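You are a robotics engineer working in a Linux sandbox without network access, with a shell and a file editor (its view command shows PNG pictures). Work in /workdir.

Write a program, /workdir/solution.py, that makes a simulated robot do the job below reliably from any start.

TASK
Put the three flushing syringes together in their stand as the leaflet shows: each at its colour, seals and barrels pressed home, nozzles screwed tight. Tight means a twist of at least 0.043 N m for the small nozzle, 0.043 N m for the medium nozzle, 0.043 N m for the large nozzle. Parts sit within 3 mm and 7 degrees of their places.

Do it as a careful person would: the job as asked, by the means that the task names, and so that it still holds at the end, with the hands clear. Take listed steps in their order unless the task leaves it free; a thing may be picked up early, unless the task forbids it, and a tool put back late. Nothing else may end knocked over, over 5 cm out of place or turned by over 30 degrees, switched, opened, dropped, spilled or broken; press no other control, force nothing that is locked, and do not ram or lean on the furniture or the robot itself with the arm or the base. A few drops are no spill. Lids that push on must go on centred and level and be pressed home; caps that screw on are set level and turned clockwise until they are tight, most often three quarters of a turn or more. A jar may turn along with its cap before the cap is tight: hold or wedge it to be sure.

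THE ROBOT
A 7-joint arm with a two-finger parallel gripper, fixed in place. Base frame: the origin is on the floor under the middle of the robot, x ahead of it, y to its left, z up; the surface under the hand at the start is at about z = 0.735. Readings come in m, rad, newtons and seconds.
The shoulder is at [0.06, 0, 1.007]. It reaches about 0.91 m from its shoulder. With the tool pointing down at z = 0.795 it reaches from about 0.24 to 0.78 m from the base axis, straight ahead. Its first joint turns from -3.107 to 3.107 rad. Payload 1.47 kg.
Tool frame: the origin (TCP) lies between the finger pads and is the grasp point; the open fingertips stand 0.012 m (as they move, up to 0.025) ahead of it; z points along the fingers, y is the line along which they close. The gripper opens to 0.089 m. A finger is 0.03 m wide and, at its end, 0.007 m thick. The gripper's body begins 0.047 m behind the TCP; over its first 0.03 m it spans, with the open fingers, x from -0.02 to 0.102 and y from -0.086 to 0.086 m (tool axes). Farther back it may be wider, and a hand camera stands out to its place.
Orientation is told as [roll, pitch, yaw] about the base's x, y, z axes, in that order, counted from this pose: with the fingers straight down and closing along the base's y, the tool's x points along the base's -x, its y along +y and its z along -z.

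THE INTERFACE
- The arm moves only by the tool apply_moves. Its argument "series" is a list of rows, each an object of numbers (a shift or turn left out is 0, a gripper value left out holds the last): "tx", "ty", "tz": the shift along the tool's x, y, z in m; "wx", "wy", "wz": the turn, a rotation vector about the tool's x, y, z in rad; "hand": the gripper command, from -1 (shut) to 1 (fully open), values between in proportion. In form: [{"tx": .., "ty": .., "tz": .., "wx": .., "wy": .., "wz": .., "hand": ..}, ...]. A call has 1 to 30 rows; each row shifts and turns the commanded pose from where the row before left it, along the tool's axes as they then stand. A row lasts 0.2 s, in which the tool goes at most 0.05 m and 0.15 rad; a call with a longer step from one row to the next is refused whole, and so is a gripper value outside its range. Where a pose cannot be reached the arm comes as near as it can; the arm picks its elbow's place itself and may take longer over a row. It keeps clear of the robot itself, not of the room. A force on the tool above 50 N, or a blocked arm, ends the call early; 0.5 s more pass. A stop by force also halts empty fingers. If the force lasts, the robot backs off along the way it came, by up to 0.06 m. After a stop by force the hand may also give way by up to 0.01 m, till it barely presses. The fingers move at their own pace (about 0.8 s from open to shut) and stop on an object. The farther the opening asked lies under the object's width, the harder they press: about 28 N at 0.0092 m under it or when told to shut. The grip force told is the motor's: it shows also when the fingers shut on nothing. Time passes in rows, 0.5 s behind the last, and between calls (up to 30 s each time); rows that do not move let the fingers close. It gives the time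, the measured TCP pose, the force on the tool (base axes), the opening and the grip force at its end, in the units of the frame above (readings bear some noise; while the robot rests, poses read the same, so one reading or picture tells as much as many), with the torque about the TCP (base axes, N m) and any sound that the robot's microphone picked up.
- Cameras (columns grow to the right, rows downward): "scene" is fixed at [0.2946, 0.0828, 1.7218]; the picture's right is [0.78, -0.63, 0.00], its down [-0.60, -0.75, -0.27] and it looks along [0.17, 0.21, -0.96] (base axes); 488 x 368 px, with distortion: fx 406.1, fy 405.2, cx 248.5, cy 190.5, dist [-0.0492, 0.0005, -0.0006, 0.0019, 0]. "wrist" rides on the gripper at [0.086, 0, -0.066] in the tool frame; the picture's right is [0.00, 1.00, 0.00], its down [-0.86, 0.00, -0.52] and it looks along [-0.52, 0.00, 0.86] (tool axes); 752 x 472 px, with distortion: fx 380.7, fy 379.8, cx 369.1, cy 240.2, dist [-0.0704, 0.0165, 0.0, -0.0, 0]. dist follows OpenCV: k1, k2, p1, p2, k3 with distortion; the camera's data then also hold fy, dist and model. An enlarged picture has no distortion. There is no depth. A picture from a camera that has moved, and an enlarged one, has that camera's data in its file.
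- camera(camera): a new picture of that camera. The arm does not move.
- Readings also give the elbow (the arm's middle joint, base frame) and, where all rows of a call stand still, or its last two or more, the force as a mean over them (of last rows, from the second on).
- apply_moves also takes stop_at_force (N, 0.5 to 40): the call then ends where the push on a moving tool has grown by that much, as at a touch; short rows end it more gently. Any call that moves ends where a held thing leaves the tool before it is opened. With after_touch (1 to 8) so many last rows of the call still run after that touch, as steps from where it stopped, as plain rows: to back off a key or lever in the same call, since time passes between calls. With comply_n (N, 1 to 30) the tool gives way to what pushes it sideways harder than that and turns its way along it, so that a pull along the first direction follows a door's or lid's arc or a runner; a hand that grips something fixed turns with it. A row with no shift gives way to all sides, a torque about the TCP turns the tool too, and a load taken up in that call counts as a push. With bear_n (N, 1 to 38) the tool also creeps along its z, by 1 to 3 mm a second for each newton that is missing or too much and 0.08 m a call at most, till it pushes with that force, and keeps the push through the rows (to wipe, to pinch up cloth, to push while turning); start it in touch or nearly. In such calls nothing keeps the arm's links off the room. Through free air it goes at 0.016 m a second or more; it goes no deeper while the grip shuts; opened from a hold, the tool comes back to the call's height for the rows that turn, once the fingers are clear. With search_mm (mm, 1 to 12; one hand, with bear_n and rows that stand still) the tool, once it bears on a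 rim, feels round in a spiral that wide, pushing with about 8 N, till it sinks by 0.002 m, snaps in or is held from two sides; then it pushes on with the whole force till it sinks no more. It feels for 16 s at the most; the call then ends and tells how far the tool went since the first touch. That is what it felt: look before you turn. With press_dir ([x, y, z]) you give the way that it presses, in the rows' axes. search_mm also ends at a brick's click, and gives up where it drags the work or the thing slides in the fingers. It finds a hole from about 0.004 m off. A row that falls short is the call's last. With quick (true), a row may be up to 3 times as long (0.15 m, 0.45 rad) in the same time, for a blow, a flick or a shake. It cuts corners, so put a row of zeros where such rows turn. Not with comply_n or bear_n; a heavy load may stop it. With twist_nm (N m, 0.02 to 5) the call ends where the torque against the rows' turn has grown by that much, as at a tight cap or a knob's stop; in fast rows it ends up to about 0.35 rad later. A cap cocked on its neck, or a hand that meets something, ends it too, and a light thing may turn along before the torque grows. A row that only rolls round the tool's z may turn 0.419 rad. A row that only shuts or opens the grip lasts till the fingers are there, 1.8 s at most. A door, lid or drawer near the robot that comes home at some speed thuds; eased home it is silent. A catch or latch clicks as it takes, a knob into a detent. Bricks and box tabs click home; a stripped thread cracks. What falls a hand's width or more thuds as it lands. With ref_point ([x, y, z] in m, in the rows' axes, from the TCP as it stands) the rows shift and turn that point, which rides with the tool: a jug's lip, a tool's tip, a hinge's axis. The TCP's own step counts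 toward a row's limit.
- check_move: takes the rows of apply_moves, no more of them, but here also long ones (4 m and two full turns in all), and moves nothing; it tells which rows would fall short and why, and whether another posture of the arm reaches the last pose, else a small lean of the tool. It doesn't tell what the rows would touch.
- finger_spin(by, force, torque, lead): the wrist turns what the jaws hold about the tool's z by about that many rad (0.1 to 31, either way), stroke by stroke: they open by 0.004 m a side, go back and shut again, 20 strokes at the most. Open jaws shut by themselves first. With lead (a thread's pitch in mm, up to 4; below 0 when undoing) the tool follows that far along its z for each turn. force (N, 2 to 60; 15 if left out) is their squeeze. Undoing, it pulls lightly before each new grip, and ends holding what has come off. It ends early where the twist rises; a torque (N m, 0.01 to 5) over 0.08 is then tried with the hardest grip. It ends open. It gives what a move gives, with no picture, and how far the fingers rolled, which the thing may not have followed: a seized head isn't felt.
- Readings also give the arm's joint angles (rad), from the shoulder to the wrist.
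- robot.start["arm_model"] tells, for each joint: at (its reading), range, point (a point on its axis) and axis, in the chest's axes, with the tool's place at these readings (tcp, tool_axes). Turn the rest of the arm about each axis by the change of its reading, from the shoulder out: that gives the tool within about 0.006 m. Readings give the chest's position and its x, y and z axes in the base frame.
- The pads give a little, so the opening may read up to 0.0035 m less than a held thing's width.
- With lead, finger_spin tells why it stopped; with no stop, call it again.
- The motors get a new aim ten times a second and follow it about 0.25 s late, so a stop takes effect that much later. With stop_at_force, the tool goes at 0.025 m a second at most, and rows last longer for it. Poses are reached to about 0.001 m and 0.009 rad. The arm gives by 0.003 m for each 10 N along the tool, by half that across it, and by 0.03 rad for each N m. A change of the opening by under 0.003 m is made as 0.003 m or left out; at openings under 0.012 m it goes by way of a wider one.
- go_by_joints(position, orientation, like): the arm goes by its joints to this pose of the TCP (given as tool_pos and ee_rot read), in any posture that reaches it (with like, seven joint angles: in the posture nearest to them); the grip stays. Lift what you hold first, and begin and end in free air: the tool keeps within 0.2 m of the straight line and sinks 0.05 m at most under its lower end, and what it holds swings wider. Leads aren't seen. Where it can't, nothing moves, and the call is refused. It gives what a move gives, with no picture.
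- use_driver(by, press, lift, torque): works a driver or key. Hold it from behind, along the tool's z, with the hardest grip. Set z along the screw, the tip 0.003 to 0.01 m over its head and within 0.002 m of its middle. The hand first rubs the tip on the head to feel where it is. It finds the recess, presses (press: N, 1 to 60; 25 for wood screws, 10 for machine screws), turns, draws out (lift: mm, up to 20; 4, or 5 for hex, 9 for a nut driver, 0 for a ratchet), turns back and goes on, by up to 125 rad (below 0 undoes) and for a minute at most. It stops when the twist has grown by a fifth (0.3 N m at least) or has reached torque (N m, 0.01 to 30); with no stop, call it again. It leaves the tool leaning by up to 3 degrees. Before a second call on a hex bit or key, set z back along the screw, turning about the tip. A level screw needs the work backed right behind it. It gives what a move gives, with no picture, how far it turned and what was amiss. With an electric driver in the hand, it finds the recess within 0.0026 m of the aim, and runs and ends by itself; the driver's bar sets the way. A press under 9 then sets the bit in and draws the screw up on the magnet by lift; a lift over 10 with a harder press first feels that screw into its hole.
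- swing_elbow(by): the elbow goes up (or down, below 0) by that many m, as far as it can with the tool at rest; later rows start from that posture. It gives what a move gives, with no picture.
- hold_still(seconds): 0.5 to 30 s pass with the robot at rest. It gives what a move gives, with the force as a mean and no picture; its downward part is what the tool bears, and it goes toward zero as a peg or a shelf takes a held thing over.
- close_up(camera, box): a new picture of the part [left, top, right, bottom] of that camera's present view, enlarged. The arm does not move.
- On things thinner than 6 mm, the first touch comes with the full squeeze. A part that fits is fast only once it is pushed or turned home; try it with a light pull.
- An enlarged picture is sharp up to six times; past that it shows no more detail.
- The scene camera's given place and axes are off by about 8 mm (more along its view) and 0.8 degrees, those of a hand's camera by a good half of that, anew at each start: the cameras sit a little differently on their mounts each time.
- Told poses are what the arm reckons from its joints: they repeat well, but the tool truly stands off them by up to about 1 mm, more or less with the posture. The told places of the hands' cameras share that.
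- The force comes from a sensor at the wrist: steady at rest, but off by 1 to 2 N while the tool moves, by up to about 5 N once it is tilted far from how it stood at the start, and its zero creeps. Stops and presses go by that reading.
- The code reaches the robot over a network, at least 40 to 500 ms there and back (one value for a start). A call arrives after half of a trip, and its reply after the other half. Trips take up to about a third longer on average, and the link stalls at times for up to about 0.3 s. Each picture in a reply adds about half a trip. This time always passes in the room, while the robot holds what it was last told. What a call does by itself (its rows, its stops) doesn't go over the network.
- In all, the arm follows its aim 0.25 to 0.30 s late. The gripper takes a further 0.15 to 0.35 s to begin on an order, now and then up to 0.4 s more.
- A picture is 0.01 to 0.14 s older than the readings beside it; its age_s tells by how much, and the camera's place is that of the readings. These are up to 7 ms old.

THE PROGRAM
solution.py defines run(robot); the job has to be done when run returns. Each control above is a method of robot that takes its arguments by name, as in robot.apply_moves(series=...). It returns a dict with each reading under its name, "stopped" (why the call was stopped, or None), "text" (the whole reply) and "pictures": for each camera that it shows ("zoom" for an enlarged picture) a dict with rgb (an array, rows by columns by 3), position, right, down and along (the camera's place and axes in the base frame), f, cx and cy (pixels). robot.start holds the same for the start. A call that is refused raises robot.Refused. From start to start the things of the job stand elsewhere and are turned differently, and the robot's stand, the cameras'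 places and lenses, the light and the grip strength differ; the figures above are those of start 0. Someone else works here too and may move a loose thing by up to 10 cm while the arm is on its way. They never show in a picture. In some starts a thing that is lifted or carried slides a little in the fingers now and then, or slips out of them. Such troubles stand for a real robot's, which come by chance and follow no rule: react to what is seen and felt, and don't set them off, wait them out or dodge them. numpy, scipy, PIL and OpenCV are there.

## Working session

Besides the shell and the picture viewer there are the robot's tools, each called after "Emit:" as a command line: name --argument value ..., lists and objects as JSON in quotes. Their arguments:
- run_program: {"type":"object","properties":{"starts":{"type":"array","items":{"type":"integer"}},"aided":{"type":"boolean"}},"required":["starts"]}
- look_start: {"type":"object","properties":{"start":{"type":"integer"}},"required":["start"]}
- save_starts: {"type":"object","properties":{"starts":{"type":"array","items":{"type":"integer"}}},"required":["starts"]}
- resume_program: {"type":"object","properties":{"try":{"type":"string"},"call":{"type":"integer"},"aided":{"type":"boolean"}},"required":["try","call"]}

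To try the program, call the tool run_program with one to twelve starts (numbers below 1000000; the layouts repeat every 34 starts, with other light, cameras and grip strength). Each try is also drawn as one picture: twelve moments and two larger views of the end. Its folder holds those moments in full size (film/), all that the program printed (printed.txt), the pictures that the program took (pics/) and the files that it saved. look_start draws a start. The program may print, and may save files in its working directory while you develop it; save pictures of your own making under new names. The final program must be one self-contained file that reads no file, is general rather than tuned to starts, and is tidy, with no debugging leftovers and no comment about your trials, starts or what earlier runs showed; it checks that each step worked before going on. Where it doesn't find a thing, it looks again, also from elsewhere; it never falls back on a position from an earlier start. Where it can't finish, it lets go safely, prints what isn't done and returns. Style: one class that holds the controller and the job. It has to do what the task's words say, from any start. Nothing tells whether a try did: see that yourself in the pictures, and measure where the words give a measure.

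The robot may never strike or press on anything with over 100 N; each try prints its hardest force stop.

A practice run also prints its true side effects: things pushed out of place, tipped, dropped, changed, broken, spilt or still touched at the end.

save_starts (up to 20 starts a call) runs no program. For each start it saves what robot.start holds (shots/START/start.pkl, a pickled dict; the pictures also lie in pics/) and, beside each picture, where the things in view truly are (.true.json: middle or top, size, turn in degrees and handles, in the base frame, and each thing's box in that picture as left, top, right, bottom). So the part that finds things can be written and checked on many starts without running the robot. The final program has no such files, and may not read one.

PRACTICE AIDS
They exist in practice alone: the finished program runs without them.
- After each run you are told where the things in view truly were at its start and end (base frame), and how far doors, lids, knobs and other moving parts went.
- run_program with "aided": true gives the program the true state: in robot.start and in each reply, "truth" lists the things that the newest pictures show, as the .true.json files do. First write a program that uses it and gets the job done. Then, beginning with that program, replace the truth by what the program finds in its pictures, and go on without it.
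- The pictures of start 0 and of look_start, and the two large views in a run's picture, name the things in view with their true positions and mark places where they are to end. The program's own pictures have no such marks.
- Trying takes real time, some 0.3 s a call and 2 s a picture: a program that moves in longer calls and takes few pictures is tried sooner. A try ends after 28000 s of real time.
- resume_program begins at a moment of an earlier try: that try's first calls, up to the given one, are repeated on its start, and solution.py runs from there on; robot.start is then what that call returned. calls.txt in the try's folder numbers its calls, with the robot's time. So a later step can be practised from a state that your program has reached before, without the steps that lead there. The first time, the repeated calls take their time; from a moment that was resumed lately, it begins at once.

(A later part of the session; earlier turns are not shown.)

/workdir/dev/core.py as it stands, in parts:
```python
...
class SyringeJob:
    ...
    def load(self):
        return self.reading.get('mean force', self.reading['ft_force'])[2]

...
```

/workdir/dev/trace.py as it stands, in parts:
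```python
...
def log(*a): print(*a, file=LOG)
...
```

```bash
cd /workdir; sed -n 860,1301p dev/core.py
```

```text
        for part in self.loose_parts() if fallen else ():
            if len(self.placed[part.size]) == KINDS.index(part.kind):
                seated = Pose(self.socket(part.size) + UP * part.seat, UP)
                found.append((*self.rate(view, part, seated, 0.2 * np.array(SIDEWAYS + shifts(UP * 0.02))), part))
        for score, pose, part in sorted(found, key=FIRST):
            if score > 0.6:
                seen[part.name] = score, pose
        for name, (score, pose) in seen.items():
            others = [entry for entry in self.sightings[name] if apart(entry[1].base, pose.base) > 0.015]
            self.sightings[name] = sorted(others + [(score, pose)], key=FIRST, reverse=True)
        return {name: pose for name, (_, pose) in seen.items()}

    def survey(self, fallen=False):
        """Looks over the bench beside the stand, for the parts and for plain ground to set a part down on."""
        grid = np.mgrid[-0.3:0.9:4 * MM, -0.5:0.9:4 * MM].reshape(2, -1).T
        grid, plain = np.c_[grid, np.full(len(grid), TRAY)], False
        for offset in (-0.4, 0.1, 0.6):
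            place = at_height(SHOULDER + 0.48 * heading(self.azimuth(self.stand) + offset), OVERVIEW)
            self.travel(place, self.azimuth(place) + USUAL_YAW, opening=FULL_OPENING)
            view = self.look()
            self.spot(view, fallen)
            plain |= ~self.sample(self.hidden(view) | self.edge_mask(view), self.project(view, grid))
        if self.work_area is None:
            places = [entries[0][1].base for entries in self.sightings.values() if entries] + [self.stand]
            self.work_area = ConvexHull([(place + MM * heading(angle))[:2] for place in places for angle in range(6)])
        self.plain = grid[:, :2], plain & self.in_work_area(grid[:, :2], 0.035)

    def in_work_area(self, points, margin):
        """Whether level points lie, up to a margin, among the places where the stand and the parts first stood."""
        return (points @ self.work_area.equations[:, :2].T + self.work_area.equations[:, 2]).max(axis=-1) < margin

    def viewing_height(self, part, pose, place):
        """The least height over a part at which the hand can roll freely."""
        points = self.obstacles(part)
        distances = np.linalg.norm((points - place)[:, :2], axis=1)
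        return max(self.surface(part, pose)[:, 2].max() + 0.05, points[distances < 0.08, 2].max(initial=0) + 0.04,
                   points[distances < 0.17, 2].max(initial=0) - 0.025)

    def inspect(self, part, pose, offset):
        """The pose of a part that stands or lies about as given, as seen from two sides; None if it isn't there."""
        middle, guesses = pose.base + part.middle * pose.axis, []
        for yaw in self.azimuth(middle) + offset - np.array([0, 1.7]):
            self.travel(at_height(middle - 0.03 * heading(yaw), OVERVIEW), yaw, opening=FULL_OPENING)
            self.pause()
            view = self.look()
            seen = self.spot(view, fallen=True).get(part.name, pose)
            if apart(seen.base + part.middle * seen.axis, middle) < 0.04:
                pose = seen
            reach = part.height if part.kind == 'barrel' else part.height / 2
            guesses.append((self.look_closely(view, [pose.base + part.middle * pose.axis], reach + 0.025), pose))
        return self.fit_fallen(part, guesses)

    def fit_fallen(self, part, guesses):
        """The pose that fits several views best, from a guess for each view; None if none fits."""
        views, fits = [view for view, _ in guesses], []
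        for (view, guess), rise in product(guesses, (-8 * MM, 0, 8 * MM)):
            ray = view.place - guess.base - part.middle * guess.axis
            start = Pose(guess.base + ray * rise / ray[2], guess.axis)
            fits.append(self.fit_shape(views, part.profile, part.colour, start, self.anyhow(guess, 2 * MM),
                                       (5 * MM, 3 * MM, 1.5 * MM, MM), part.middle))
        pose, share = max(fits, key=SECOND)
        if pose.axis[2] > UPRIGHT:
            return Pose(pose.base + part.middle * (pose.axis - UP), UP) if share > 0.4 else None
        if part.kind == 'barrel':
            return self.trace_barrel(views, part, pose) if share > 0.25 else None
        return pose if share > 0.4 else None

    def trace_barrel(self, views, part, flange):
        """The pose of a lying barrel whose flange is known, from the faint edges of its clear body, or None."""
        def sharpness(pose):
            edges = [self.find_edges(view, 'clear', *self.silhouette(view, part.body[2:], pose)[2:], 1) for view in views]
            return np.mean([np.minimum(strength, 8).mean() for _, strength in edges])

        middle, direction = flange.base + part.middle * flange.axis, np.arctan2(flange.axis[1], flange.axis[0])
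        axes = [unit(heading(direction + way + angle) + UP * rise) for way, angle, rise
                in product((0, np.pi), np.arange(-0.21, 0.22, 0.035), np.arange(-0.26, 0.3, 0.07))]
        best, pose = max(((sharpness(pose), pose) for pose in (Pose(middle - part.middle * axis, axis) for axis in axes)),
                         key=FIRST)
        return pose if best > 2 else None

    def shows_hole(self, views, part, pose):
        """Whether the face that a standing seal turns up is the one with the hole."""
        ring, ratios = np.array([heading(angle) for angle in np.arange(24) * np.pi / 12]), []
        for view in views:
            light = cv2.GaussianBlur(view.rgb.astype(np.float32), (0, 0), 2).mean(axis=2)
            inner, outer = (np.median(map_coordinates(
                light, self.project(view, pose.base + UP * part.height + radius * ring).T[::-1], order=1))
                for radius in (1.5 * MM, part.width / 2 - 3.5 * MM))
            ratios.append(inner / (outer + 1e-6))
        return np.mean(ratios) < 0.65

    def measure(self, part, pose, trusted):
        """The exact pose of a part that stands about as given, from close by; None if it doesn't stand there."""
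        hold, yaw = self.plan_grasp(part, pose)
        place, lean = self.tool_pose(hold, pose, yaw)
        other_yaw = yaw + (-1.3 if yaw - self.azimuth(place) > -3 else 1.3)
        self.travel(at_height(place, self.safe_height()), other_yaw, lean, part.width + 0.02)
        view = self.look()
        seen = pose if trusted else self.spot(view).get(part.name)
        if seen is None or apart(seen.base, pose.base) > 0.012:
            return None
        self.go(at_height(place, self.viewing_height(part, seen, place)), other_yaw, lean)
        views = []
        for view_yaw in (other_yaw, yaw):
            self.move(self.aim, view_yaw, swivel=0.3)
            self.pause()
            views.append(self.look_at(self.foresee(view), part, seen))
        pose, share = self.fit_shape(views, part.profile, part.colour, seen, SIDEWAYS + shifts(UP * 5 * MM),
                                     (4 * MM, 2 * MM, MM, 0.6 * MM))
        if share < 0.4:
            return None
        if part.kind == 'seal' and self.shows_hole(views, part, pose):
            return Pose(pose.base + UP * part.height, -UP)
        return pose

    def locate(self, part, fallen):
        """Finds a part and measures its pose; it is taken to stand unless it fell or doesn't show up that way."""
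        near, lookouts, tried = self.aim, None, []
        for _ in range(40):
            fresh = [entry for entry in self.sightings[part.name]
                     if sum(apart(entry[1].base, place) < 0.015 for place in tried) < 3]
            if not fresh:
                lookouts, fallen = lookouts or self.lookouts(near), True
                view = next(lookouts, None)
                if view is None:
                    break
                self.spot(view, fallen)
                continue
            guess = fresh[0][1]
            near, fallen = guess.base, fallen or guess.axis[2] < UPRIGHT or len(tried) > 1
            pose = self.inspect(part, guess, USUAL_YAW - 1.6 * (len(tried) % 3)) if fallen else guess
            if pose is not None and pose.axis[2] > UPRIGHT and not self.is_seated(part, pose):
                pose = self.measure(part, pose, trusted=fallen)
            if pose is not None:
                self.sightings[part.name] = [(1.0, pose)]
                return pose
            self.sightings[part.name] = [entry for entry in self.sightings[part.name] if entry is not fresh[0]]
            tried.append(near)
        raise Setback(f'the {part.name} is nowhere to be seen')

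    # ------------------------------------------------------------------ taking and setting down

    def held_pose(self, view):
        return Pose(view.tool + view.tool_axes @ self.hold.base, view.tool_axes @ self.hold.axis)

    @staticmethod
    def in_hand(view, pose):
        """A pose in the tool's axes, centred between the pads."""
        return Pose((pose.base - view.tool) @ view.tool_axes * [1, 0, 1], unit(pose.axis @ view.tool_axes * [1, 0, 1]))

    def grip(self, part, pose, width, place):
        """Lowers the open hand to a place, closes it on a part that is so wide there, and lifts the part a little."""
        if not self.move(place, step=5 * MM, stop_at_force=4):
            place = self.tool + UP * 2.5 * MM if np.linalg.norm(self.tool - place) < 5 * MM else place
            self.move(self.aim + UP * 2.5 * MM)
        miss = place - self.look().tool
        if np.linalg.norm(miss) > 5 * MM:
            self.resync()
            raise Setback(f'the hand did not get to the {part.name}')
        if np.linalg.norm(miss) > 0.7 * MM:
            self.move(self.aim + miss)
        self.set_opening(0)
        if abs(self.gap - width + MM) > 3 * MM:
            raise Setback(f'the fingers did not close on the {part.name}')
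        self.held, self.hold, self.hold_gap = part, self.in_hand(self.look(), pose), self.gap
        self.sightings[part.name] = []
        self.move(self.aim + UP * 0.015)

    def take(self, part, pose):
        """Picks up a standing part."""
        hold, yaw = self.plan_grasp(part, pose)
        place, lean = self.tool_pose(hold, pose, yaw)
        if abs(yaw - self.yaw) > 0.3:
            self.travel(at_height(place, pose.base[2] + part.height + 0.05), yaw, lean)
        self.go(at_height(place, pose.base[2] + part.height + 0.034), yaw, lean)
        self.grip(part, pose, part.width, place)

    def let_go(self):
        self.held = None
        self.move(self.aim + UP * 0.5 * MM)
        self.set_opening(self.hold_gap + 0.017)

    def plan_side_grasp(self, part, pose, tilt, obstacles):
        """The cost, width, place, yaw and lean of the best grip on a fallen part, with the camera's side raised."""
        azimuth, plans = self.azimuth(pose.base), [(np.inf,)]
        floor = max(self.surface(part, pose)[:, 2].min(), BENCH)
        toward_top = np.arctan2(pose.axis[1], pose.axis[0]) - azimuth
        offsets = YAWS if abs(pose.axis[2]) > UPRIGHT else (toward_top + np.array([0, 0 if tilt else np.pi])) % -TURN
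        heights = part.height * np.array([0.72, 0.56, 0.4]) if part.height > 0.05 else [6.5 * MM]
        for offset, (rank, height) in product(set(offsets), enumerate(heights)):
            if abs(offset + np.pi) > (0.75 if tilt else 2.8):
                continue
            yaw, width = azimuth + offset, 2 * np.interp(height, *part.body.T)
            point = pose.base + height * pose.axis
            lean = self.reaching(point + UP * 0.035, yaw, self.tilted(yaw, -tilt))
            axes = self.orientation(yaw, lean)
            place = point - axes @ [-0.01 * np.sin(tilt), 0, 0.017 + 0.004 * np.sin(tilt)]
            place[2] = max(place[2], floor + 2.5 * MM + abs(axes[2]) @ [0.015, width / 2 + 0.01, self.fingertip(width)])
            cost = self.crowding(obstacles, place, axes, width + 0.016) + 0.3 * rank
            cost += abs(offset + np.pi) + 20 * max(0, 0.5 - apart(point, SHOULDER)) if tilt else -0.1 * np.cos(offset)
            plans.append((cost, width, place, yaw, lean))
        return min(plans, key=FIRST)

    def plan_set_down(self, tilt):
        """The place, yaw and lean at which the held part touches plain, free ground, with the hand tilted as given."""
        part, obstacles, (grid, plain) = self.held, self.obstacles(), self.plain
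        things, rough, plans = cKDTree(obstacles[:, :2]), cKDTree(grid[~plain]), []
        for spot, offset in product(grid[plain][::23], YAWS[::2]):
            yaw = self.azimuth(spot) + offset
            lean = self.tilted(yaw, tilt)
            axes = self.orientation(yaw, lean)
            base, axis = axes @ self.hold.base, axes @ self.hold.axis
            line = base + np.outer(np.linspace(0, part.height, 7), axis)
            radii = np.interp(np.linspace(0, part.height, 7), *part.body.T)
            place = at_height(spot - line[3, :2], TRAY - (line[:, 2] - radii * np.hypot(*axis[:2])).min())
            if self.in_reach(place + UP * 0.02, yaw, lean):
                cost = (20 * np.clip(1 - (things.query((place + line)[:, :2])[0] - radii) / 0.025, 0, 1).max()
                        + 10 * np.clip(1 - (rough.query((place + line)[:, :2])[0] - radii) / 0.012, 0, 1).mean()
                        + 10 * abs(apart(spot, SHOULDER) - 0.54)
                        + (1 - np.cos(offset) if tilt else abs(wrap(np.arctan2(*-axis[1::-1]) - self.azimuth(spot)))))
                plans.append((cost, place, yaw, lean, Pose(place + base, axis)))
        best = [(np.inf,)]
        for cost, place, yaw, lean, pose in sorted(plans, key=FIRST)[:300]:
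            cost += self.crowding(obstacles, place, self.orientation(yaw, lean), self.hold_gap + 0.017)
            if pose.axis[2] < 0.5:
                cost += min(self.plan_side_grasp(part, pose, SCOOP, obstacles)[0], 30)
            best.append((cost, place, yaw, lean))
        cost, *plan = min(best, key=FIRST)
        if not plan:
            raise Setback(f'there is no room to set the {part.name} down')
        return plan

    def set_down(self, tilt):
        """Sets the held part down on free ground, with the camera's side of the hand lowered by an angle."""
        part = self.held
        place, yaw, lean = self.plan_set_down(tilt)
        self.travel(place + UP * 0.04, yaw, lean)
        self.feel_down(0.025, step=5 * MM, force=4) or self.feel_down(0.03)
        pose = self.held_pose(self.look())
        self.let_go()
        self.sightings[part.name] = [(1.0, pose if pose.axis[2] < 0.5 else Pose(at_height(pose.base, TRAY), UP))]
        self.move(self.aim + UP * 0.03, step=0.01)

    def turn_up(self, part, pose):
        """Turns a fallen part a quarter turn toward upright, or lays it where the hand has the room for that."""
        obstacles = self.obstacles(part)
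        cost, *plan = self.plan_side_grasp(part, pose, SCOOP, obstacles)
        scooping = cost < 4 and pose.axis[2] < 0.5
        if not scooping:
            cost, *plan = self.plan_side_grasp(part, pose, 0, obstacles)
        width, place, yaw, lean = plan
        self.travel(at_height(place, self.safe_height()), yaw, lean, width + 0.016)
        self.go(at_height(place, self.safe_height() - 0.02), yaw, lean)
        self.grip(part, pose, width, place)
        self.set_down(min(self.pitch(), 0.8 if part.height > 0.05 else 0.47) if scooping else 0)

    def pitch(self):
        """The angle by which the camera's side of the hand has to go down for the held part to be upright."""
        return np.arctan2(-self.hold.axis[0], -self.hold.axis[2]) % TURN if self.hold.axis[0] < -0.3 else np.arcsin(
            -self.hold.axis[0])

    # ------------------------------------------------------------------ putting together

    def check_hold(self, view):
        """Measures whether the part has slid in the fingers, and takes note of it."""
        part, pose, axes = self.held, self.held_pose(view), view.tool_axes
        close = self.look_at(view, part, pose)
        sliding = shifts(-pose.axis * 5 * MM)
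        (slid, share), (turned, better) = (
            self.fit_shape([close], part.profile, part.colour, pose, freedom, (6 * MM, 3 * MM, 1.5 * MM, 0.7 * MM),
                           pivot=part.grip - 0.017)
            for freedom in (sliding, sliding + turns(axes[:, 1] * 0.03) + shifts(axes[:, 0] * 0.1 * MM)))
        if np.linalg.norm(slid.base - pose.base) > 1.5 * MM and max(share, better) > 0.3:
            self.hold = self.in_hand(view, turned if better > share + 0.15 else slid)

    def find_target(self, view, part):
        """Where the axis of the socket or of the syringe in it stands; the stand's pose is measured anew."""
        stand, share = self.fit_stand(view, self.stand)
        if share < 0.45:
            self.stand = self.search_stand(self.stand)
            return None
        self.stand = stand
        target = self.socket(part.size)
        if part.kind != 'plunger':
            below = PARTS['barrel' if part.kind == 'nozzle' else 'plunger', part.size]
            pose, share = self.fit_shape([view], below.profile[2 if below.kind == 'plunger' else 0:], below.colour,
                                         self.home_pose(below), SIDEWAYS, (2 * MM, MM, 0.7 * MM), cover=self.cover(view))
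            if share > 0.4 and apart(pose.base, target) < 3 * MM:
                target = at_height((pose.base + target) / 2, SOCKET_FLOOR)
        return target

    def seat(self, part):
        """Carries the held part to its syringe and lowers it until it rests there; gives its pose then."""
        for nudge in ((0, 0), (0, 0), (1.5, 0), (-1.5, 0), (0, 1.5), (0, -1.5), (3, 0), (-3, 0)):
            floor = self.socket(part.size)
            _, yaw = self.choose_yaw(part, self.hold, Pose(floor + UP * part.seat, UP),
                                     part.mouth - part.seat + 0.02, self.obstacles(part))
            if yaw is None:
                raise Setback(f'the socket for the {part.name} is out of reach')
            above, lean = self.tool_pose(self.hold, Pose(floor + UP * (part.mouth + 0.02), UP), yaw)
            (self.go if apart(above, self.aim) < 0.01 else self.travel)(above, yaw, lean)
            self.pause()
            view = self.look()
            self.check_hold(view)
            target = self.find_target(view, part)
            if target is None:
                continue
            target = target + turn(UP * yaw) @ [*nudge, 0] * MM
            place, lean = self.tool_pose(self.hold, Pose(target + UP * (part.mouth + 3 * MM), UP), yaw)
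            self.go(place, yaw, lean)
            self.steer(target, self.hold.base, 0.5 * MM)
            way = part.mouth - part.seat + 9 * MM
            touched = self.feel_down(min(0.016, way), force=7 if part.kind == 'barrel' else 3.5)
            touched = touched or self.feel_down(self.aim[2] - place[2] + way, 4 * MM, 4.5)
            pose = Pose(at_height(target, self.held_pose(self.look()).base[2]), UP)
            if touched and self.is_seated(part, Pose(at_height(floor, pose.base[2]), UP)):
                return pose
            self.move(at_height(self.aim, above[2]), step=0.02)
        raise Setback(f'the {part.name} does not go into its place')

    def press_home(self, part, pose):
        """Presses on the top of a seated part with the shut fingertips until it snaps in."""
        top = at_height(self.socket(part.size), pose.base[2] + part.height)
        tip = UP * self.fingertip(0)
        self.go(top + tip + UP * 0.012, lean=LEVEL)
        self.set_opening(0)
        self.go(top + tip + UP * 0.004, lean=LEVEL)
        self.steer(top, tip, 1.2 * MM)
        zero = self.load
        if not self.feel_down(0.012):
            raise Setback(f'the {part.name} is not where it was put')
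        rest = self.aim
        self.push(46, zero, pose.base[2] - SOCKET_FLOOR - part.home + 5 * MM)
        self.move(rest + UP * 0.003, step=0.01)
        if not self.snapped:
            raise Setback(f'the {part.name} does not snap in')

    def screw_on(self, part):
        """Turns a seated nozzle down stroke by stroke, pushing so that the socket's floor keeps the syringe still."""
        centre = self.socket(part.size) + UP * (part.home + 0.031)
        first, stops = self.azimuth(centre) + USUAL_YAW, 0
        self.go(at_height(centre, max(centre[2], self.aim[2])), lean=LEVEL, opening=part.width + 0.014)
        for _ in range(7):
            self.go(centre, lean=LEVEL)
            self.move(self.aim, first, swivel=0.4)
            self.steer(centre, np.zeros(3), 0.7 * MM)
            self.set_opening(0)
            if abs(self.gap - part.width + MM) > 3 * MM:
                raise Setback(f'the {part.name} is not where it was put')
            zero, rest = self.load, self.aim
            while self.yaw > first - STROKE + 0.4 and stops < 3:
                self.push(4 if self.turned < 1 else 16 if self.turned < THREAD + 3 else 21, zero)
                before, angle = self.yaw, min(self.yaw - first + STROKE, 0.8 if stops else STROKE)
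                if stops:
                    free = self.move(self.aim, before - angle, swivel=0.04, twist_nm=TIGHT)
                else:
                    free = self.move(self.aim - UP * THREAD_PITCH * angle / TURN, before - angle,
                                     swivel=0.25 if self.turned < 9 else 0.17, twist_nm=TIGHT)
                self.turned += before - self.yaw
                stops = 0 if free else stops + 1
                if not free:
                    self.move(at_height(rest, self.aim[2]), lean=LEVEL)
            self.move(at_height(rest, self.tool[2]))
            self.set_opening(part.width + 0.014)
            if stops >= 3 and self.turned > THREAD - 1:
                return
            stops = min(stops, 1)
        raise Setback(f'the {part.name} does not get tight')

    # ------------------------------------------------------------------ the job

    def advance(self, part, fallen):
        """Finds a part and brings it as far as it can go from there; tells whether it is then fast in its place."""
        if abs(self.reading['joint angles'][2]) > 1.0:
            self.retreat()
            self.unfold(self.azimuth(self.stand))
        pose = self.locate(part, fallen)
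        if pose.axis[2] < UPRIGHT:
            self.turn_up(part, pose)
            return False
        if not self.is_seated(part, pose):
            self.take(part, pose)
            self.snapped, self.turned = False, 0.0
            pose = self.seat(part)
            self.let_go()
            self.sightings[part.name] = [(1.0, pose)]
        if part.kind == 'nozzle':
            self.screw_on(part)
        elif part.kind != 'plunger' and not self.snapped:
            self.press_home(part, pose)
        self.sightings[part.name] = []
        self.placed[part.size].append(part)
        self.rise()
        return True

    def free_hand(self):
        """Empties the hand after a setback and takes it up, clear of everything."""
        self.pause()
        if self.held:
            self.set_down(self.pitch() if -self.hold.axis[2] > 0.6 else 0)
        else:
            self.set_opening(self.gap + 0.014)
            self.move(self.aim + UP * 0.005)
        self.rise()

    def mount_part(self, part):
        """Gets a part fast in its place, starting anew from what is seen whenever a step fails."""
        self.snapped, self.turned, trouble = False, 0.0, None
        for attempt in range(14):
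            try:
                if trouble:
                    self.free_hand()
                    self.spot(self.look(), fallen=True)
                    self.survey(fallen=True)
                    trouble = None
                if self.advance(part, fallen=attempt > 0):
                    return
            except Setback as setback:
                trouble = setback
                print(f'Trying again: {setback}.')
        raise trouble or Setback(f'the {part.name} does not stay upright')

    def run(self):
        try:
            self.calibrate()
            self.survey()
            for kind, size in product(KINDS, SIZES):
                self.mount_part(PARTS[kind, size])
        except (Setback, self.robot.Refused) as trouble:
            left = ', '.join(part.name for part in PARTS.values() if len(self.placed[part.size]) <= KINDS.index(part.kind))
            print(f'Not done, as {trouble}. Still to be put in place: {left}.')
        else:
            print('All three syringes are put together.')
        for step in (self.free_hand, self.free_hand, self.retreat) if self.held else (self.retreat,):
            try:
                step()
            except (Setback, self.robot.Refused) as trouble:
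                print(f'While clearing the hand away: {trouble}.')


def run(robot):
    SyringeJob(robot).run()
```

```bash
cd /workdir; cat dev/trace.py; cat dev/mk.py; cat dev/x5.py; cat dev/rec.sh dev/summ.sh; cat dev/ed.py
```

```text
# ---------------------------------------------------------------------- development tracing (not part of the program)
import pickle, traceback, time
np.set_printoptions(precision=2, suppress=True, linewidth=220)
LOG = open('trace.txt', 'w', buffering=1)
def log(*a): print(*a, file=LOG)
class Spy:
    def __init__(s, robot): s.r = robot; s.start = robot.start; s.Refused = robot.Refused; s.n = 0; s.truth = {}; s.fresh = set(); s.pics = []; s.clock = 0; s.tag = ''; s.states = {}; s.inject = None; s.note(robot.start)
    def note(s, r):
        s.clock = r.get('clock', s.clock)
        if r.get('pictures'):
            s.fresh = set()
            for t in r.get('truth', []): s.truth[t['name']] = t; s.fresh.add(t['name'])
    def __getattr__(s, name):
        f = getattr(s.r, name)
        def call(**k):
            if name == 'apply_moves' and s.inject is not None and s.job.held and s.tag.startswith('seat'):
                rows = k['series']
                if s.inject < len(rows):
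                    rows = [dict(q) for q in rows[:s.inject + 4]]; rows[s.inject]['hand'] = 0.2; s.inject = None
                    r = f(series=rows); h = r.get('heard'); r = f(series=[{'hand': -1}]); s.n += 2; s.note(r); log('INJECTED drop', h, r.get('heard'))
                    return dict(r, stopped='injected')
                s.inject -= len(rows)
            r = f(**k); s.n += 1; s.note(r)
            if name == 'apply_moves':
                o = {a: b for a, b in k.items() if a != 'series'}
                if o or r['stopped'] or r.get('heard') or abs(r['ft_force'][2]) > 3:
                    log('      #%d t%.0f' % (s.n, s.clock), o or '', len(k['series']), np.array(r['tool_pos']) * 1000, r['ee_rot'], 'F', r['ft_force'], 'Tz', r['ft_torque'][2], 'gap', r['finger_gap'], r.get('heard') or '', (r['stopped'] or '')[:75])
            for cam, p in (r.get('pictures') or {}).items():
                j = s.job
                s.pics.append(dict(n=s.n, tag=s.tag, cam=cam, pic={a: b for a, b in p.items() if a != 'rgb'}, sum=int(p['rgb'].sum()), gap=j.gap, mount=j.mount.copy(), stand=None if j.stand is None else np.array(j.stand), held=j.held and j.held.name, hold=j.hold and tuple(j.hold), placed={z: [q.name for q in l] for z, l in j.placed.items()}, truth=r.get('truth'), clock=s.clock))
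            return r
        return call
def tr(s, name):
    t = s.robot.truth.get(name)
    return t and (np.array(t['centre']) * 1000, t['tilt'], t['yaw'], '' if name in s.robot.fresh else 'STALE')
def mid(part, pose): return (pose.base + pose.axis * part.height / 2) * 1000
def desc(part, pose): return None if pose is None else (mid(part, pose), round(float(np.degrees(np.arccos(np.clip(pose.axis[2], -1, 1))))))
class Dev(SyringeJob):
    drops = {}
    def stage(s, tag): s.robot.tag = tag; log('== #%d t%.0f' % (s.robot.n, s.robot.clock), tag, np.array(s.reading['joint angles']))
    def save(s):
        st = {k: v for k, v in s.__dict__.items() if k not in ('robot', 'reading', 'placed', 'held', 'hold', 'sightings', 'plain', 'work_area', 'drops')}
        st['placed'] = {z: [(q.kind, q.size) for q in l] for z, l in s.placed.items()}; st['held'] = s.held and (s.held.kind, s.held.size); st['hold'] = s.hold and tuple(s.hold)
        st['sightings'] = {n: [(e[0], tuple(e[1])) for e in l] for n, l in s.sightings.items()}
        st['work_area'] = s.work_area.points[s.work_area.vertices]; st['plain'] = np.packbits(s.plain[1])
        s.robot.states[s.robot.n] = st
    def calibrate(s):
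        if RESUME: return
        s.stage('calibrate'); super().calibrate(); log('mount', s.mount * 1000, 'stand', s.stand[:2] * 1000, np.degrees(s.stand[2]), tr(s, 'syringe stand'), 'bias', s.bias * 1000)
    def fit_mount(s, v, st):
        r = super().fit_mount(v, st); log('shares', np.array(r[2])); return r
    def survey(s, fallen=False):
        if RESUME and not fallen: return
        s.stage('survey'); super().survey(fallen)
        for p in s.loose_parts():
            t = tr(s, p.name); e = s.sightings[p.name]
            if len(e) != 1 or not t or np.linalg.norm(mid(p, e[0][1]) - t[0]) > 5 or t[1] > 3: log('  ', p.name, [(round(float(a), 2), desc(p, b)) for a, b in e], t)
    def locate(s, part, fallen):
        s.save(); s.stage('locate ' + part.name + ' (fallen)' * fallen); r = super().locate(part, fallen)
        log('  located', desc(part, r), 'dz %.1f' % (1000 * (r.base[2] - TRAY)), tr(s, part.name)); s.robot.tag = 'take ' + part.name; return r
    def inspect(s, part, pose, offset):
        tag = s.robot.tag; s.robot.tag = 'lying ' + part.name; r = super().inspect(part, pose, offset); s.robot.tag = tag; log('  inspected', desc(part, pose), '->', desc(part, r), tr(s, part.name)); return r
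    def measure(s, part, pose, trusted):
        r = super().measure(part, pose, trusted)
        if r is None: log('  MISSED at', desc(part, pose), tr(s, part.name))
        return r
    def grip(s, part, pose, width, place):
        super().grip(part, pose, width, place); log('  hold', s.hold.base * 1000, s.hold.axis, 'gap', s.gap, 'rel yaw %.2f' % (s.yaw - s.azimuth(place)), 'lean %.0f' % np.degrees(np.linalg.norm(s.lean)), np.array(s.reading['joint angles']) if np.linalg.norm(s.lean) > 0.4 else '')
    def turn_up(s, part, pose):
        s.stage('turn ' + part.name); super().turn_up(part, pose)
    def plan_set_down(s, tilt):
        t0 = time.process_time(); r = super().plan_set_down(tilt); log('  set down tilt %.0f at' % np.degrees(tilt), r[0] * 1000, 'rel yaw %.2f' % (r[1] - s.azimuth(r[0])), 'cpu %.1f' % (time.process_time() - t0)); return r
    def set_down(s, tilt):
        part = s.held; super().set_down(tilt); s.look(); log('  was set down', tr(s, part.name))
    def check_hold(s, view):
        part, before, h0 = s.held, s.held_pose(view), s.hold; super().check_hold(view); t = tr(s, part.name)
        log('  in hand', 'SLID %s tilt %.1f' % ((s.hold.base - h0.base) * 1000, np.degrees(np.arcsin(s.hold.axis[0]) - np.arcsin(h0.axis[0]))) if s.hold is not h0 else '', 'gap', s.gap, 'truth-belief', t and ((t[0] - mid(part, before)) @ view.tool_axes, t[1], t[3]))
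    def find_target(s, view, part):
        r = super().find_target(view, part); log('  target', None if r is None else (r * 1000, (r - s.socket(part.size)) * 1000), tr(s, part.size + ' plunger')); return r
    def seat(s, part):
        if s.drops.get(part.name): s.robot.inject = s.drops[part.name].pop(0)
        s.stage('seat ' + part.name); r = super().seat(part); s.robot.inject = None; log('  seated', (r.base[2] - SOCKET_FLOOR - part.seat) * 1000, tr(s, part.name)); return r
    def press_home(s, part, pose):
        s.stage('press ' + part.name); super().press_home(part, pose)
    def screw_on(s, part):
        s.stage('screw ' + part.name); super().screw_on(part); s.look(); log('  screwed', [tr(s, part.size + ' ' + k) for k in KINDS])
    def advance(s, part, fallen):
        try: return super().advance(part, fallen)
        except Setback as e:
            log('SETBACK', e, s.robot.n, s.reading['text'].replace(chr(10), ' ')[:140], s.reading.get('heard'), s.reading['stopped']); raise
    def free_hand(s):
        s.stage('free hand')
        try: super().free_hand()
        except Setback as e: log('SETBACK while freeing', e); raise
    def mount_part(s, part):
        if len(s.placed[part.size]) == KINDS.index(part.kind): super().mount_part(part)
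RESUME = None
def load(s):
    n, st = RESUME; st = dict(st); s.robot.n = n
    st['placed'] = {z: [PARTS[k] for k in l] for z, l in st['placed'].items()}; st['held'] = st['held'] and PARTS[st['held']]; st['hold'] = st['hold'] and Pose(*st['hold'])
    st['sightings'] = {k: [(e[0], Pose(*e[1])) for e in l] for k, l in st['sightings'].items()}
    grid = np.mgrid[-0.3:0.9:4 * MM, -0.5:0.9:4 * MM].reshape(2, -1).T
    st['work_area'] = ConvexHull(st['work_area']); st['plain'] = grid, np.unpackbits(st['plain'])[:len(grid)] > 0
    s.__dict__.update(st)
def main(s): s.run()
def run(robot):
    spy = Spy(robot); s = Dev(spy); spy.job = s; t0 = time.process_time()
    if RESUME: load(s)
    try: main(s)
    except Exception:
        log(traceback.format_exc()); print(traceback.format_exc()[-300:])
    log('END t', spy.clock, 'cpu', time.process_time() - t0)
    pickle.dump(dict(pics=spy.pics, states=spy.states), open('log.pkl', 'wb'))
"""python3 dev/mk.py [-r run call] [-x extra.py] : builds solution.py = core + tracing (+ resume state, + experiment)"""
import sys, pickle, base64
a = sys.argv[1:]
src = open('/workdir/dev/core.py').read() + open('/workdir/dev/trace.py').read()
if '-r' in a:
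    i = a.index('-r'); st = pickle.load(open(f'/workdir/runs/{a[i+1]}/log.pkl', 'rb'))['states']
    n = int(a[i+2]); s = st[n]
    src += f"\nRESUME = ({n}, pickle.loads(__import__('base64').b64decode({base64.b64encode(pickle.dumps(s))!r})))\n"
if '-x' in a: src += open(a[a.index('-x') + 1]).read()
open('/workdir/solution.py', 'w').write(src)
compile(src, 's', 'exec')

def main(s):
    s.calibrate(); s.survey()
    rng = np.random.default_rng(int(s.stand[0] * 1e5) + 1); size = SIZES[rng.integers(3)]
    s.drops = {f'{size} {k}': [int(rng.integers(4, 12))] for k in KINDS}
    for k in KINDS: s.mount_part(PARTS[k, size])
    s.retreat()
#!/bin/bash
# recovery-related lines of a trace: rec.sh run [from] [count]
grep -E 'INJECT|SETBACK|inspected|MISSED|set down|hold .*lean [1-9][0-9]|SLID|located.*, (1?[0-9]{2})\) dz|Error|END|screwed' /workdir/runs/$1/trace.txt | sed 's/array//g; s/clock:.*ft_force/F/; s/[()]//g; s/\.,/,/g; s/  */ /g' | tail -n +${2:-1} | head -${3:-60} | cut -c1-${4:-165}
#!/bin/bash
# short summary of runs: summ.sh prefix
for d in /workdir/runs/$1*; do echo "--- $(basename $d)"; python3 - "$d/trace.txt" <<'PY'
import sys, re
L = open(sys.argv[1]).read().replace('array', '').split('\n'); tag = ''
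dz = []; q3 = []; seated = []
for l in L:
    if l.startswith('=='):
        tag = l.split('[')[0]; m = re.findall(r'-?\d+\.\d*', l.split('[')[-1]); q3 += [float(m[2])] if len(m) == 7 else []
    m = re.search(r'dz (\S+)', l); dz += [m.group(1)] if m else []
    m = re.search(r'seated (\S+)', l); seated += ['%.1f' % float(m.group(1))] if m else []
    m = re.search(r'truth-belief \(\(\[(.*?)\]\), (\d+)', l)
    if m:
        v = [float(x) for x in m.group(1).split(',')]
        if max(abs(v[0]), abs(v[1])) > 2.2 or abs(v[2]) > 1.6 or int(m.group(2)) > 2: print(tag, l[:150])
    if re.search('SETBACK|Error|Setback|END|thud|crack', l): print(tag, l[:200])
print('dz', ' '.join(dz), '| seated', ' '.join(seated), '| q3', min(q3), max(q3))
PY
done
"""tiny edit helper: from ed import *; rep(...); save()"""
P = '/workdir/dev/core.py'
S = [open(P).read()]
def rep(a, b, n=1):
    assert S[0].count(a) == n, (S[0].count(a), a)
    S[0] = S[0].replace(a, b)
def fn(name, new):
    """replaces a whole method (with its decorator)"""
    import re
    m = re.search(r'(    @\w+\n)?    def %s\(.*?\n(?=\n    (@|def |# ---)|\n\ndef )' % name, S[0], re.S)
    S[0] = S[0][:m.start()] + new.lstrip('\n') + S[0][m.end():]
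def save():
    compile(S[0], 'core', 'exec'); open(P, 'w').write(S[0])
```

```bash
cd /workdir; dev/rec.sh 025_start5 1 30 200; echo; grep -n -m1 -B14 -A3 'did not get to' runs/025_start5/trace.txt | cut -c1-230
```

```text
INJECTED drop thud None
SETBACK the small plunger slipped out of the fingers 41 F: [0.1, 0.1, 0.2] mean force: [0.16, 0.04, -0.07] ft_to None injected
 inspected [410.04, 587.84, 743.08], 92 -> [407.97, 582.58, 748.9 ], 93 [408, 581, 750.], 94, 173.0, ''
 located [407.97, 582.58, 748.9 ], 93 dz 12.7 [408, 581, 750.], 94, 173.0, ''
SETBACK the hand did not get to the small plunger 64 F: [0.3, -0.1, -0.1] ft_torque: [0.03, 0.02, -0.01] finge None None
 inspected [409.04, 588.1 , 742.92], 92 -> [408.06, 582.69, 749.32], 93 [408, 581, 750.], 94, 173.0, ''
 located [408.06, 582.69, 749.32], 93 dz 12.9 [408, 581, 750.], 94, 173.0, ''
SETBACK the hand did not get to the small plunger 89 F: [0.1, 0.0, -0.1] ft_torque: [0.0, 0.0, 0.0] finger_ None None
 inspected [409.11, 587.79, 743.58], 93 -> [407.24, 583.15, 751.15], 91 [408, 581, 750.], 94, 173.0, ''
 located [407.24, 583.15, 751.15], 91 dz 12.9 [408, 581, 750.], 94, 173.0, ''
SETBACK the hand did not get to the small plunger 114 F: [-0.1, -0.1, -0.1] ft_torque: [0.01, -0.03, -0.01] f None None
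 inspected [409.11, 588.02, 743.33], 92 -> [407.93, 582.5 , 748.84], 94 [408, 581, 750.], 94, 173.0, ''
 located [407.93, 582.5 , 748.84], 94 dz 13.2 [408, 581, 750.], 94, 173.0, ''
SETBACK the hand did not get to the small plunger 139 F: [-0.1, 0.0, -0.1] ft_torque: [0.0, -0.03, 0.01] fi None None
 inspected [413.13, 574.4 , 745.32], 109 -> None [408, 581, 750.], 94, 173.0, ''
 inspected [407.63, 582.31, 747.49], 95 -> [407.57, 582.75, 749.01], 94 [408, 581, 750.], 94, 173.0, ''
 located [407.57, 582.75, 749.01], 94 dz 13.4 [408, 581, 750.], 94, 173.0, ''
SETBACK the hand did not get to the small plunger 172 F: [0.1, -0.1, -0.1] ft_torque: [0.01, 0.01, 0.0] finge None None
 inspected [409.13, 587.96, 743.31], 93 -> [407.89, 582.6 , 749.22], 93 [408, 581, 750.], 94, 173.0, ''
 located [407.89, 582.6 , 749.22], 93 dz 13.2 [408, 581, 750.], 94, 173.0, ''
SETBACK the hand did not get to the small plunger 197 F: [0.2, 0.0, -0.3] ft_torque: [0.0, 0.02, 0.0] finger_g None None
 inspected [413.01, 574.73, 745.38], 108 -> [407.93, 582.63, 749.03], 93 [408, 581, 750.], 94, 173.0, ''
 located [407.93, 582.63, 749.03], 93 dz 13.0 [408, 581, 750.], 94, 173.0, ''
SETBACK the hand did not get to the small plunger 222 F: [0.3, 0.0, -0.2] ft_torque: [0.0, 0.06, 0.0] finger_ga None None
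 inspected [409.1 , 587.4 , 743.74], 93 -> [407.25, 583.03, 751.43], 90 [408, 581, 750.], 94, 173.0, ''
 located [407.25, 583.03, 751.43], 90 dz 13.0 [408, 581, 750.], 94, 173.0, ''
SETBACK the hand did not get to the small plunger 247 F: [0.1, 0.1, -0.1] ft_torque: [-0.02, 0.01, 0.01] fi None None
 inspected [409.23, 587.43, 743.51], 93 -> [407.45, 582.91, 749.67], 92 [408, 581, 750.], 94, 173.0, ''
 located [407.45, 582.91, 749.67], 92 dz 12.4 [408, 581, 750.], 94, 173.0, ''
SETBACK the hand did not get to the small plunger 272 F: [0.1, -0.2, -0.1] ft_torque: [0.02, 0.0, 0.01] finger_ga None None

10-== #38 t48 seat small plunger [ 0.87  0.61  0.3   1.58 -0.2   0.98 -2.52]
11-INJECTED drop thud None
12-SETBACK the small plunger slipped out of the fingers 41 clock: 52.3 tool_pos: [0.5073, 0.483, 0.9744] ee_rot: [0.014, -0.026, 0.334] ft_force: [0.1, 0.1, 0.2] mean force: [0.16, 0.04, -0.07] ft_to None injected
13-== #41 t52 free hand [ 0.69  0.69  0.22  1.07 -0.14  1.37 -2.59]
14-== #45 t55 survey [ 0.7   0.69  0.22  1.05 -0.14  1.39 -2.59]
15-   small plunger [(0.86, (array([410.04, 587.84, 743.08]), 92))] (array([408., 581., 750.]), 94, 173.0, '')
16-   small seal [(0.8, (array([441.13, 549.23, 745.25]), 0)), (0.64, (array([ 913.01, -145.77,  745.25]), 0))] (array([441., 547., 745.]), 0, -41.0, '')
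17-   large seal [(1.0, (array([341.7 , 436.6 , 745.25]), 0)), (0.61, (array([601.54, 402.02, 750.71]), 77))] (array([342., 435., 745.]), 0, -41.0, '')
18-   large nozzle [(0.91, (array([715.26, 248.64, 745.11]), 96))] (array([701., 250., 758.]), 0, -30.0, '')
19-== #51 t70 locate small plunger (fallen) [ 0.78  0.01  0.49  1.93 -0.01  1.2  -2.64]
20-  inspected (array([410.04, 587.84, 743.08]), 92) -> (array([407.97, 582.58, 748.9 ]), 93) (array([408., 581., 750.]), 94, 173.0, '')
21-  located (array([407.97, 582.58, 748.9 ]), 93) dz 12.7 (array([408., 581., 750.]), 94, 173.0, '')
22-== #59 t84 turn small plunger [ 1.03  0.85  0.08  0.72 -0.06  1.5  -0.89]
23-      #62 t97 {'stop_at_force': 4} 26 [407.9 603.3 882.9] [0.002, -0.002, 1.615] F [0.2, 0.2, 0.6] Tz 0.0 gap 0.0281  stopped in row 5: the force on the tool changed by as much as was asked; th
24:SETBACK the hand did not get to the small plunger 64 clock: 98.0 tool_pos: [0.4075, 0.6029, 0.8847] ee_rot: [0.0, -0.002, 1.615] ft_force: [0.3, -0.1, -0.1] ft_torque: [0.03, 0.02, -0.01] finge None None
25-== #64 t98 free hand [ 1.24  0.98 -0.44  0.85  0.37  1.37  2.44]
26-== #69 t102 survey [ 1.22  0.98 -0.44  0.76  0.36  1.45  2.45]
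27-   small plunger [(0.85, (array([409.04, 588.1 , 742.92]), 92))] (array([408., 581., 750.]), 94, 173.0, '')
```

```bash
cd /workdir; dev/rec.sh 025_start2 1 40 200; ls runs/025_start2 runs/025_start5; ls runs/025_start5/film
```

```text
INJECTED drop thud None
SETBACK the large plunger slipped out of the fingers 41 F: [0.2, 0.1, -0.1] mean force: [0.23, 0.0, -0.03] ft_t None injected
 inspected [552.74, 438.76, 750.12], 87 -> [537.13, 440.05, 761.62], 81 [538, 440, 761.], 81, 15.0, ''
 located [537.13, 440.05, 761.62], 81 dz 13.0 [538, 440, 761.], 81, 15.0, ''
 set down tilt 0 at [411.25 442.2 786.54] rel yaw -0.52 cpu 0.8
 was set down [436, 452, 750.], 93, -72.0, ''
 inspected [437.01, 452.98, 760.69], 81 -> [435.01, 451.4 , 751.07], 92 [436, 452, 750.], 93, -72.0, ''
 located [435.01, 451.4 , 751.07], 92 dz 15.0 [436, 452, 750.], 93, -72.0, ''
 hold [23.28 0. 59.64] [-0.61 -0. -0.79] gap 0.0176 rel yaw -3.64 lean 55 [ 1.51 0.6 -0.57 2.06 -2.16 0.35 2.83]
 set down tilt 38 at [509.91 279.29 800.21] rel yaw -0.52 cpu 0.6
 was set down [530, 280, 797.], 0, 149.0, ''
 inspected [528.68, 279.82, 801.1 ], 0 -> [528.81, 279.66, 797.83], 0 [530, 280, 797.], 0, 149.0, ''
INJECTED drop thud None
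SETBACK the large seal slipped out of the fingers 165 F: [0.3, 0.0, -0.3] mean force: [0.43, 0.09, -0.31] ft None injected
 inspected [298.1 , 446.46, 745.25], 0 -> [296.36, 444.64, 747.72], 0 [297, 445, 745.], 180, -84.0, ''
 located [296.93, 445.18, 747.89], 180 dz 15.5 [297, 445, 745.], 180, -84.0, ''
 hold [-5.78 0. 18.9 ] [-0.82 -0. 0.57] gap 0.0256 rel yaw -3.10 lean 55 [ 1.41 0.67 -0.4 2.64 -0.17 -1.12 0.26]
 set down tilt 27 at [538.65 283.49 768.55] rel yaw -3.29 cpu 0.7
 was set down [522, 274, 749.], 90, -69.0, ''
 inspected [521.21, 275.39, 749.81], 98 -> [520.58, 274.62, 749.58], 90 [522, 274, 749.], 90, -69.0, ''
 located [520.58, 274.62, 749.58], 90 dz 10.8 [522, 274, 749.], 90, -69.0, ''
 set down tilt 0 at [435.97 471.99 769.79] rel yaw -3.70 cpu 0.8
 was set down [436, 472, 749.], 90, -71.0, ''
 inspected [434.95, 471.53, 749.31], 90 -> [435.09, 471.74, 749.52], 90 [436, 472, 749.], 90, -71.0, ''
 located [435.09, 471.74, 749.52], 90 dz 10.7 [436, 472, 749.], 90, -71.0, ''
 hold [-4.35 0. 26.06] [-0.57 -0. -0.82] gap 0.0256 rel yaw -3.72 lean 55 [ 0.42 0.64 0.67 2.12 -2.12 0.9 2.38]
 set down tilt 27 at [420.72 465.57 762.03] rel yaw -0.51 cpu 0.7
 was set down [437, 472, 741.], 0, 169.0, ''
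 inspected [434.06, 471.53, 745.25], 0 -> [435.43, 471.49, 741.73], 0 [437, 472, 741.], 0, 169.0, ''
INJECTED drop thud thud, thud
SETBACK the large barrel slipped out of the fingers 347 F: [0.3, -0.1, -0.4] mean force: [0.25, -0.12, -0.43] thud, thud injected
SETBACK the large barrel is nowhere to be seen 385 F: [0.2, 0.1, -0.3] ft_torque: [-0.02, 0.03, 0.01] None None
SETBACK the large barrel is nowhere to be seen 423 F: [0.3, -0.1, -0.2] ft_torque: [-0.02, 0.06, 0.0] fin None None
SETBACK the large barrel is nowhere to be seen 461 F: [0.2, -0.1, -0.4] ft_torque: [0.0, 0.04, 0.01] f None None
SETBACK the arm fell short of a place 490 F: [0.0, -0.1, 0.3] ft_torque: [0.0, -0.02, 0.03] finge None None
SETBACK the large barrel is nowhere to be seen 528 F: [-0.1, -0.1, -0.2] ft_torque: [-0.01, -0.01, 0.02] None None
SETBACK the large barrel is nowhere to be seen 568 F: [0.2, -0.2, -0.1] ft_torque: [0.01, 0.01, 0.02] finge None None
SETBACK the large barrel is nowhere to be seen 606 F: [0.1, 0.2, 0.0] ft_torque: [-0.05, 0.01, 0.02] fin None None
SETBACK the large barrel is nowhere to be seen 646 F: [0.5, 0.0, 0.0] ft_torque: [-0.03, 0.07, 0.02] finge None None
SETBACK the large barrel is nowhere to be seen 684 F: [0.8, -0.2, 0.1] ft_torque: [0.01, 0.09, 0.02] None None
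runs/025_start2:
calls.txt
film
film.png
log.pkl
pics
printed.txt
solution.py
trace.txt

runs/025_start5:
calls.txt
film
film.png
log.pkl
pics
printed.txt
solution.py
trace.txt
00_0s.png
01_25s.png
02_60s.png
03_88s.png
04_122s.png
05_176s.png
06_226s.png
07_314s.png
08_392s.png
09_493s.png
10_688s.png
11_727s.png
```

```bash
cd /workdir; sed -n 1,10p runs/025_start5/trace.txt | cut -c1-220; python3 - <<'E'
import pickle, numpy as np
d=pickle.load(open('runs/025_start5/log.pkl','rb'))
for p in d['pics']:
    if p['n'] in (50,51,52,53,54,55,56,57,58,59,63):
        print(p['n'],p['tag'],p['cam'],[(t['name'],np.round(np.array(t['centre'])*1000).tolist()) for t in (p['truth'] or []) if 'plunger' in t['name'] or 'small' in t['name']])
st=d['states'][51]
for k,v in st['sightings'].items(): print(k,[(round(e[0],2),np.round(e[1][0]*1000),np.round(e[1][1],2)) for e in v])
E
```

```text
== #0 t0 calibrate [ 1.6  -0.73 -1.13  2.19 -0.67  1.37 -2.39]
shares [1. 1. 1. 1. 1.]
mount [-2.39  1.99  0.78  3.02 -7.8   8.04] stand [544.75 379.92] 253.33819566753908 (array([545., 378., 745.]), 0, -107.0, '') bias [-0.54  1.22  0.14]
== #16 t22 survey [ 0.67  0.42 -0.02  1.64  0.01  1.08 -2.57]
   small seal [(0.97, (array([442.41, 549.01, 745.25]), 0)), (0.64, (array([ 913.01, -145.77,  745.25]), 0))] (array([441., 547., 745.]), 0, -41.0, '')
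== #22 t30 locate small plunger [ 0.89  0.01  0.37  1.94 -0.    1.19 -2.64]
  located (array([331.46, 545.73, 788.59]), 0) dz -0.4 (array([332., 544., 789.]), 0, -41.0, '')
      #33 t44 {'stop_at_force': 4} 9 [330.7 544.4 830.3] [0.0, 0.002, 0.607] F [0.0, 0.2, 0.0] Tz 0.0 gap 0.0353  
  hold [ 0.15 -0.   92.31] [-0.  0. -1.] gap 0.0148 rel yaw -0.50 lean 0 
== #38 t48 seat small plunger [ 0.87  0.61  0.3   1.58 -0.2   0.98 -2.52]
51 survey wrist [('small plunger', [408.0, 581.0, 750.0]), ('medium plunger', [282.0, 488.0, 795.0]), ('large plunger', [381.0, 600.0, 801.0]), ('small seal', [441.0, 547.0, 745.0]), ('small barrel', [694.0, 81.0, 788.0]), ('small nozzle', [664.0, 185.0, 758.0]), ('plunger tray', [362.0, 518.0, 739.0])]
54 lying small plunger wrist [('small plunger', [408.0, 581.0, 750.0]), ('medium plunger', [282.0, 488.0, 795.0]), ('large plunger', [381.0, 600.0, 801.0]), ('small seal', [441.0, 547.0, 745.0]), ('small barrel', [694.0, 81.0, 788.0]), ('small nozzle', [664.0, 185.0, 758.0]), ('plunger tray', [362.0, 518.0, 739.0])]
55 lying small plunger zoom [('small plunger', [408.0, 581.0, 750.0]), ('medium plunger', [282.0, 488.0, 795.0]), ('large plunger', [381.0, 600.0, 801.0]), ('small seal', [441.0, 547.0, 745.0]), ('small barrel', [694.0, 81.0, 788.0]), ('small nozzle', [664.0, 185.0, 758.0]), ('plunger tray', [362.0, 518.0, 739.0])]
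58 lying small plunger wrist [('small plunger', [408.0, 581.0, 750.0]), ('medium plunger', [282.0, 488.0, 795.0]), ('large plunger', [381.0, 600.0, 801.0]), ('small seal', [441.0, 547.0, 745.0]), ('small barrel', [694.0, 81.0, 788.0]), ('small nozzle', [664.0, 185.0, 758.0]), ('plunger tray', [362.0, 518.0, 739.0])]
59 lying small plunger zoom [('small plunger', [408.0, 581.0, 750.0]), ('medium plunger', [282.0, 488.0, 795.0]), ('large plunger', [381.0, 600.0, 801.0]), ('small seal', [441.0, 547.0, 745.0]), ('small barrel', [694.0, 81.0, 788.0]), ('small nozzle', [664.0, 185.0, 758.0]), ('plunger tray', [362.0, 518.0, 739.0])]
small plunger [(np.float64(0.86), array([412., 538., 745.]), array([-0.04,  1.  , -0.04]))]
small seal [(np.float64(0.8), array([441., 549., 739.]), array([0., 0., 1.])), (np.float64(0.64), array([ 913., -146.,  739.]), array([0., 0., 1.]))]
small barrel [(np.float64(0.92), array([697.,  80., 739.]), array([0., 0., 1.]))]
small nozzle [(np.float64(0.96), array([664., 185., 739.]), array([0., 0., 1.]))]
medium plunger [(np.float64(0.96), array([281., 490., 739.]), array([0., 0., 1.]))]
medium seal [(np.float64(0.97), array([391., 493., 739.]), array([0., 0., 1.]))]
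medium barrel [(np.float64(0.87), array([769., 212., 739.]), array([0., 0., 1.]))]
medium nozzle [(np.float64(0.95), array([628., 119., 739.]), array([0., 0., 1.]))]
large plunger [(np.float64(0.96), array([382., 603., 739.]), array([0., 0., 1.]))]
large seal [(np.float64(1.0), array([342., 437., 739.]), array([0., 0., 1.])), (np.float64(0.61), array([596., 404., 749.]), array([ 0.93, -0.28,  0.23]))]
large barrel [(np.float64(0.93), array([732., 146., 739.]), array([0., 0., 1.]))]
large nozzle [(np.float64(0.91), array([696., 251., 747.]), array([ 0.99, -0.11, -0.1 ]))]
```

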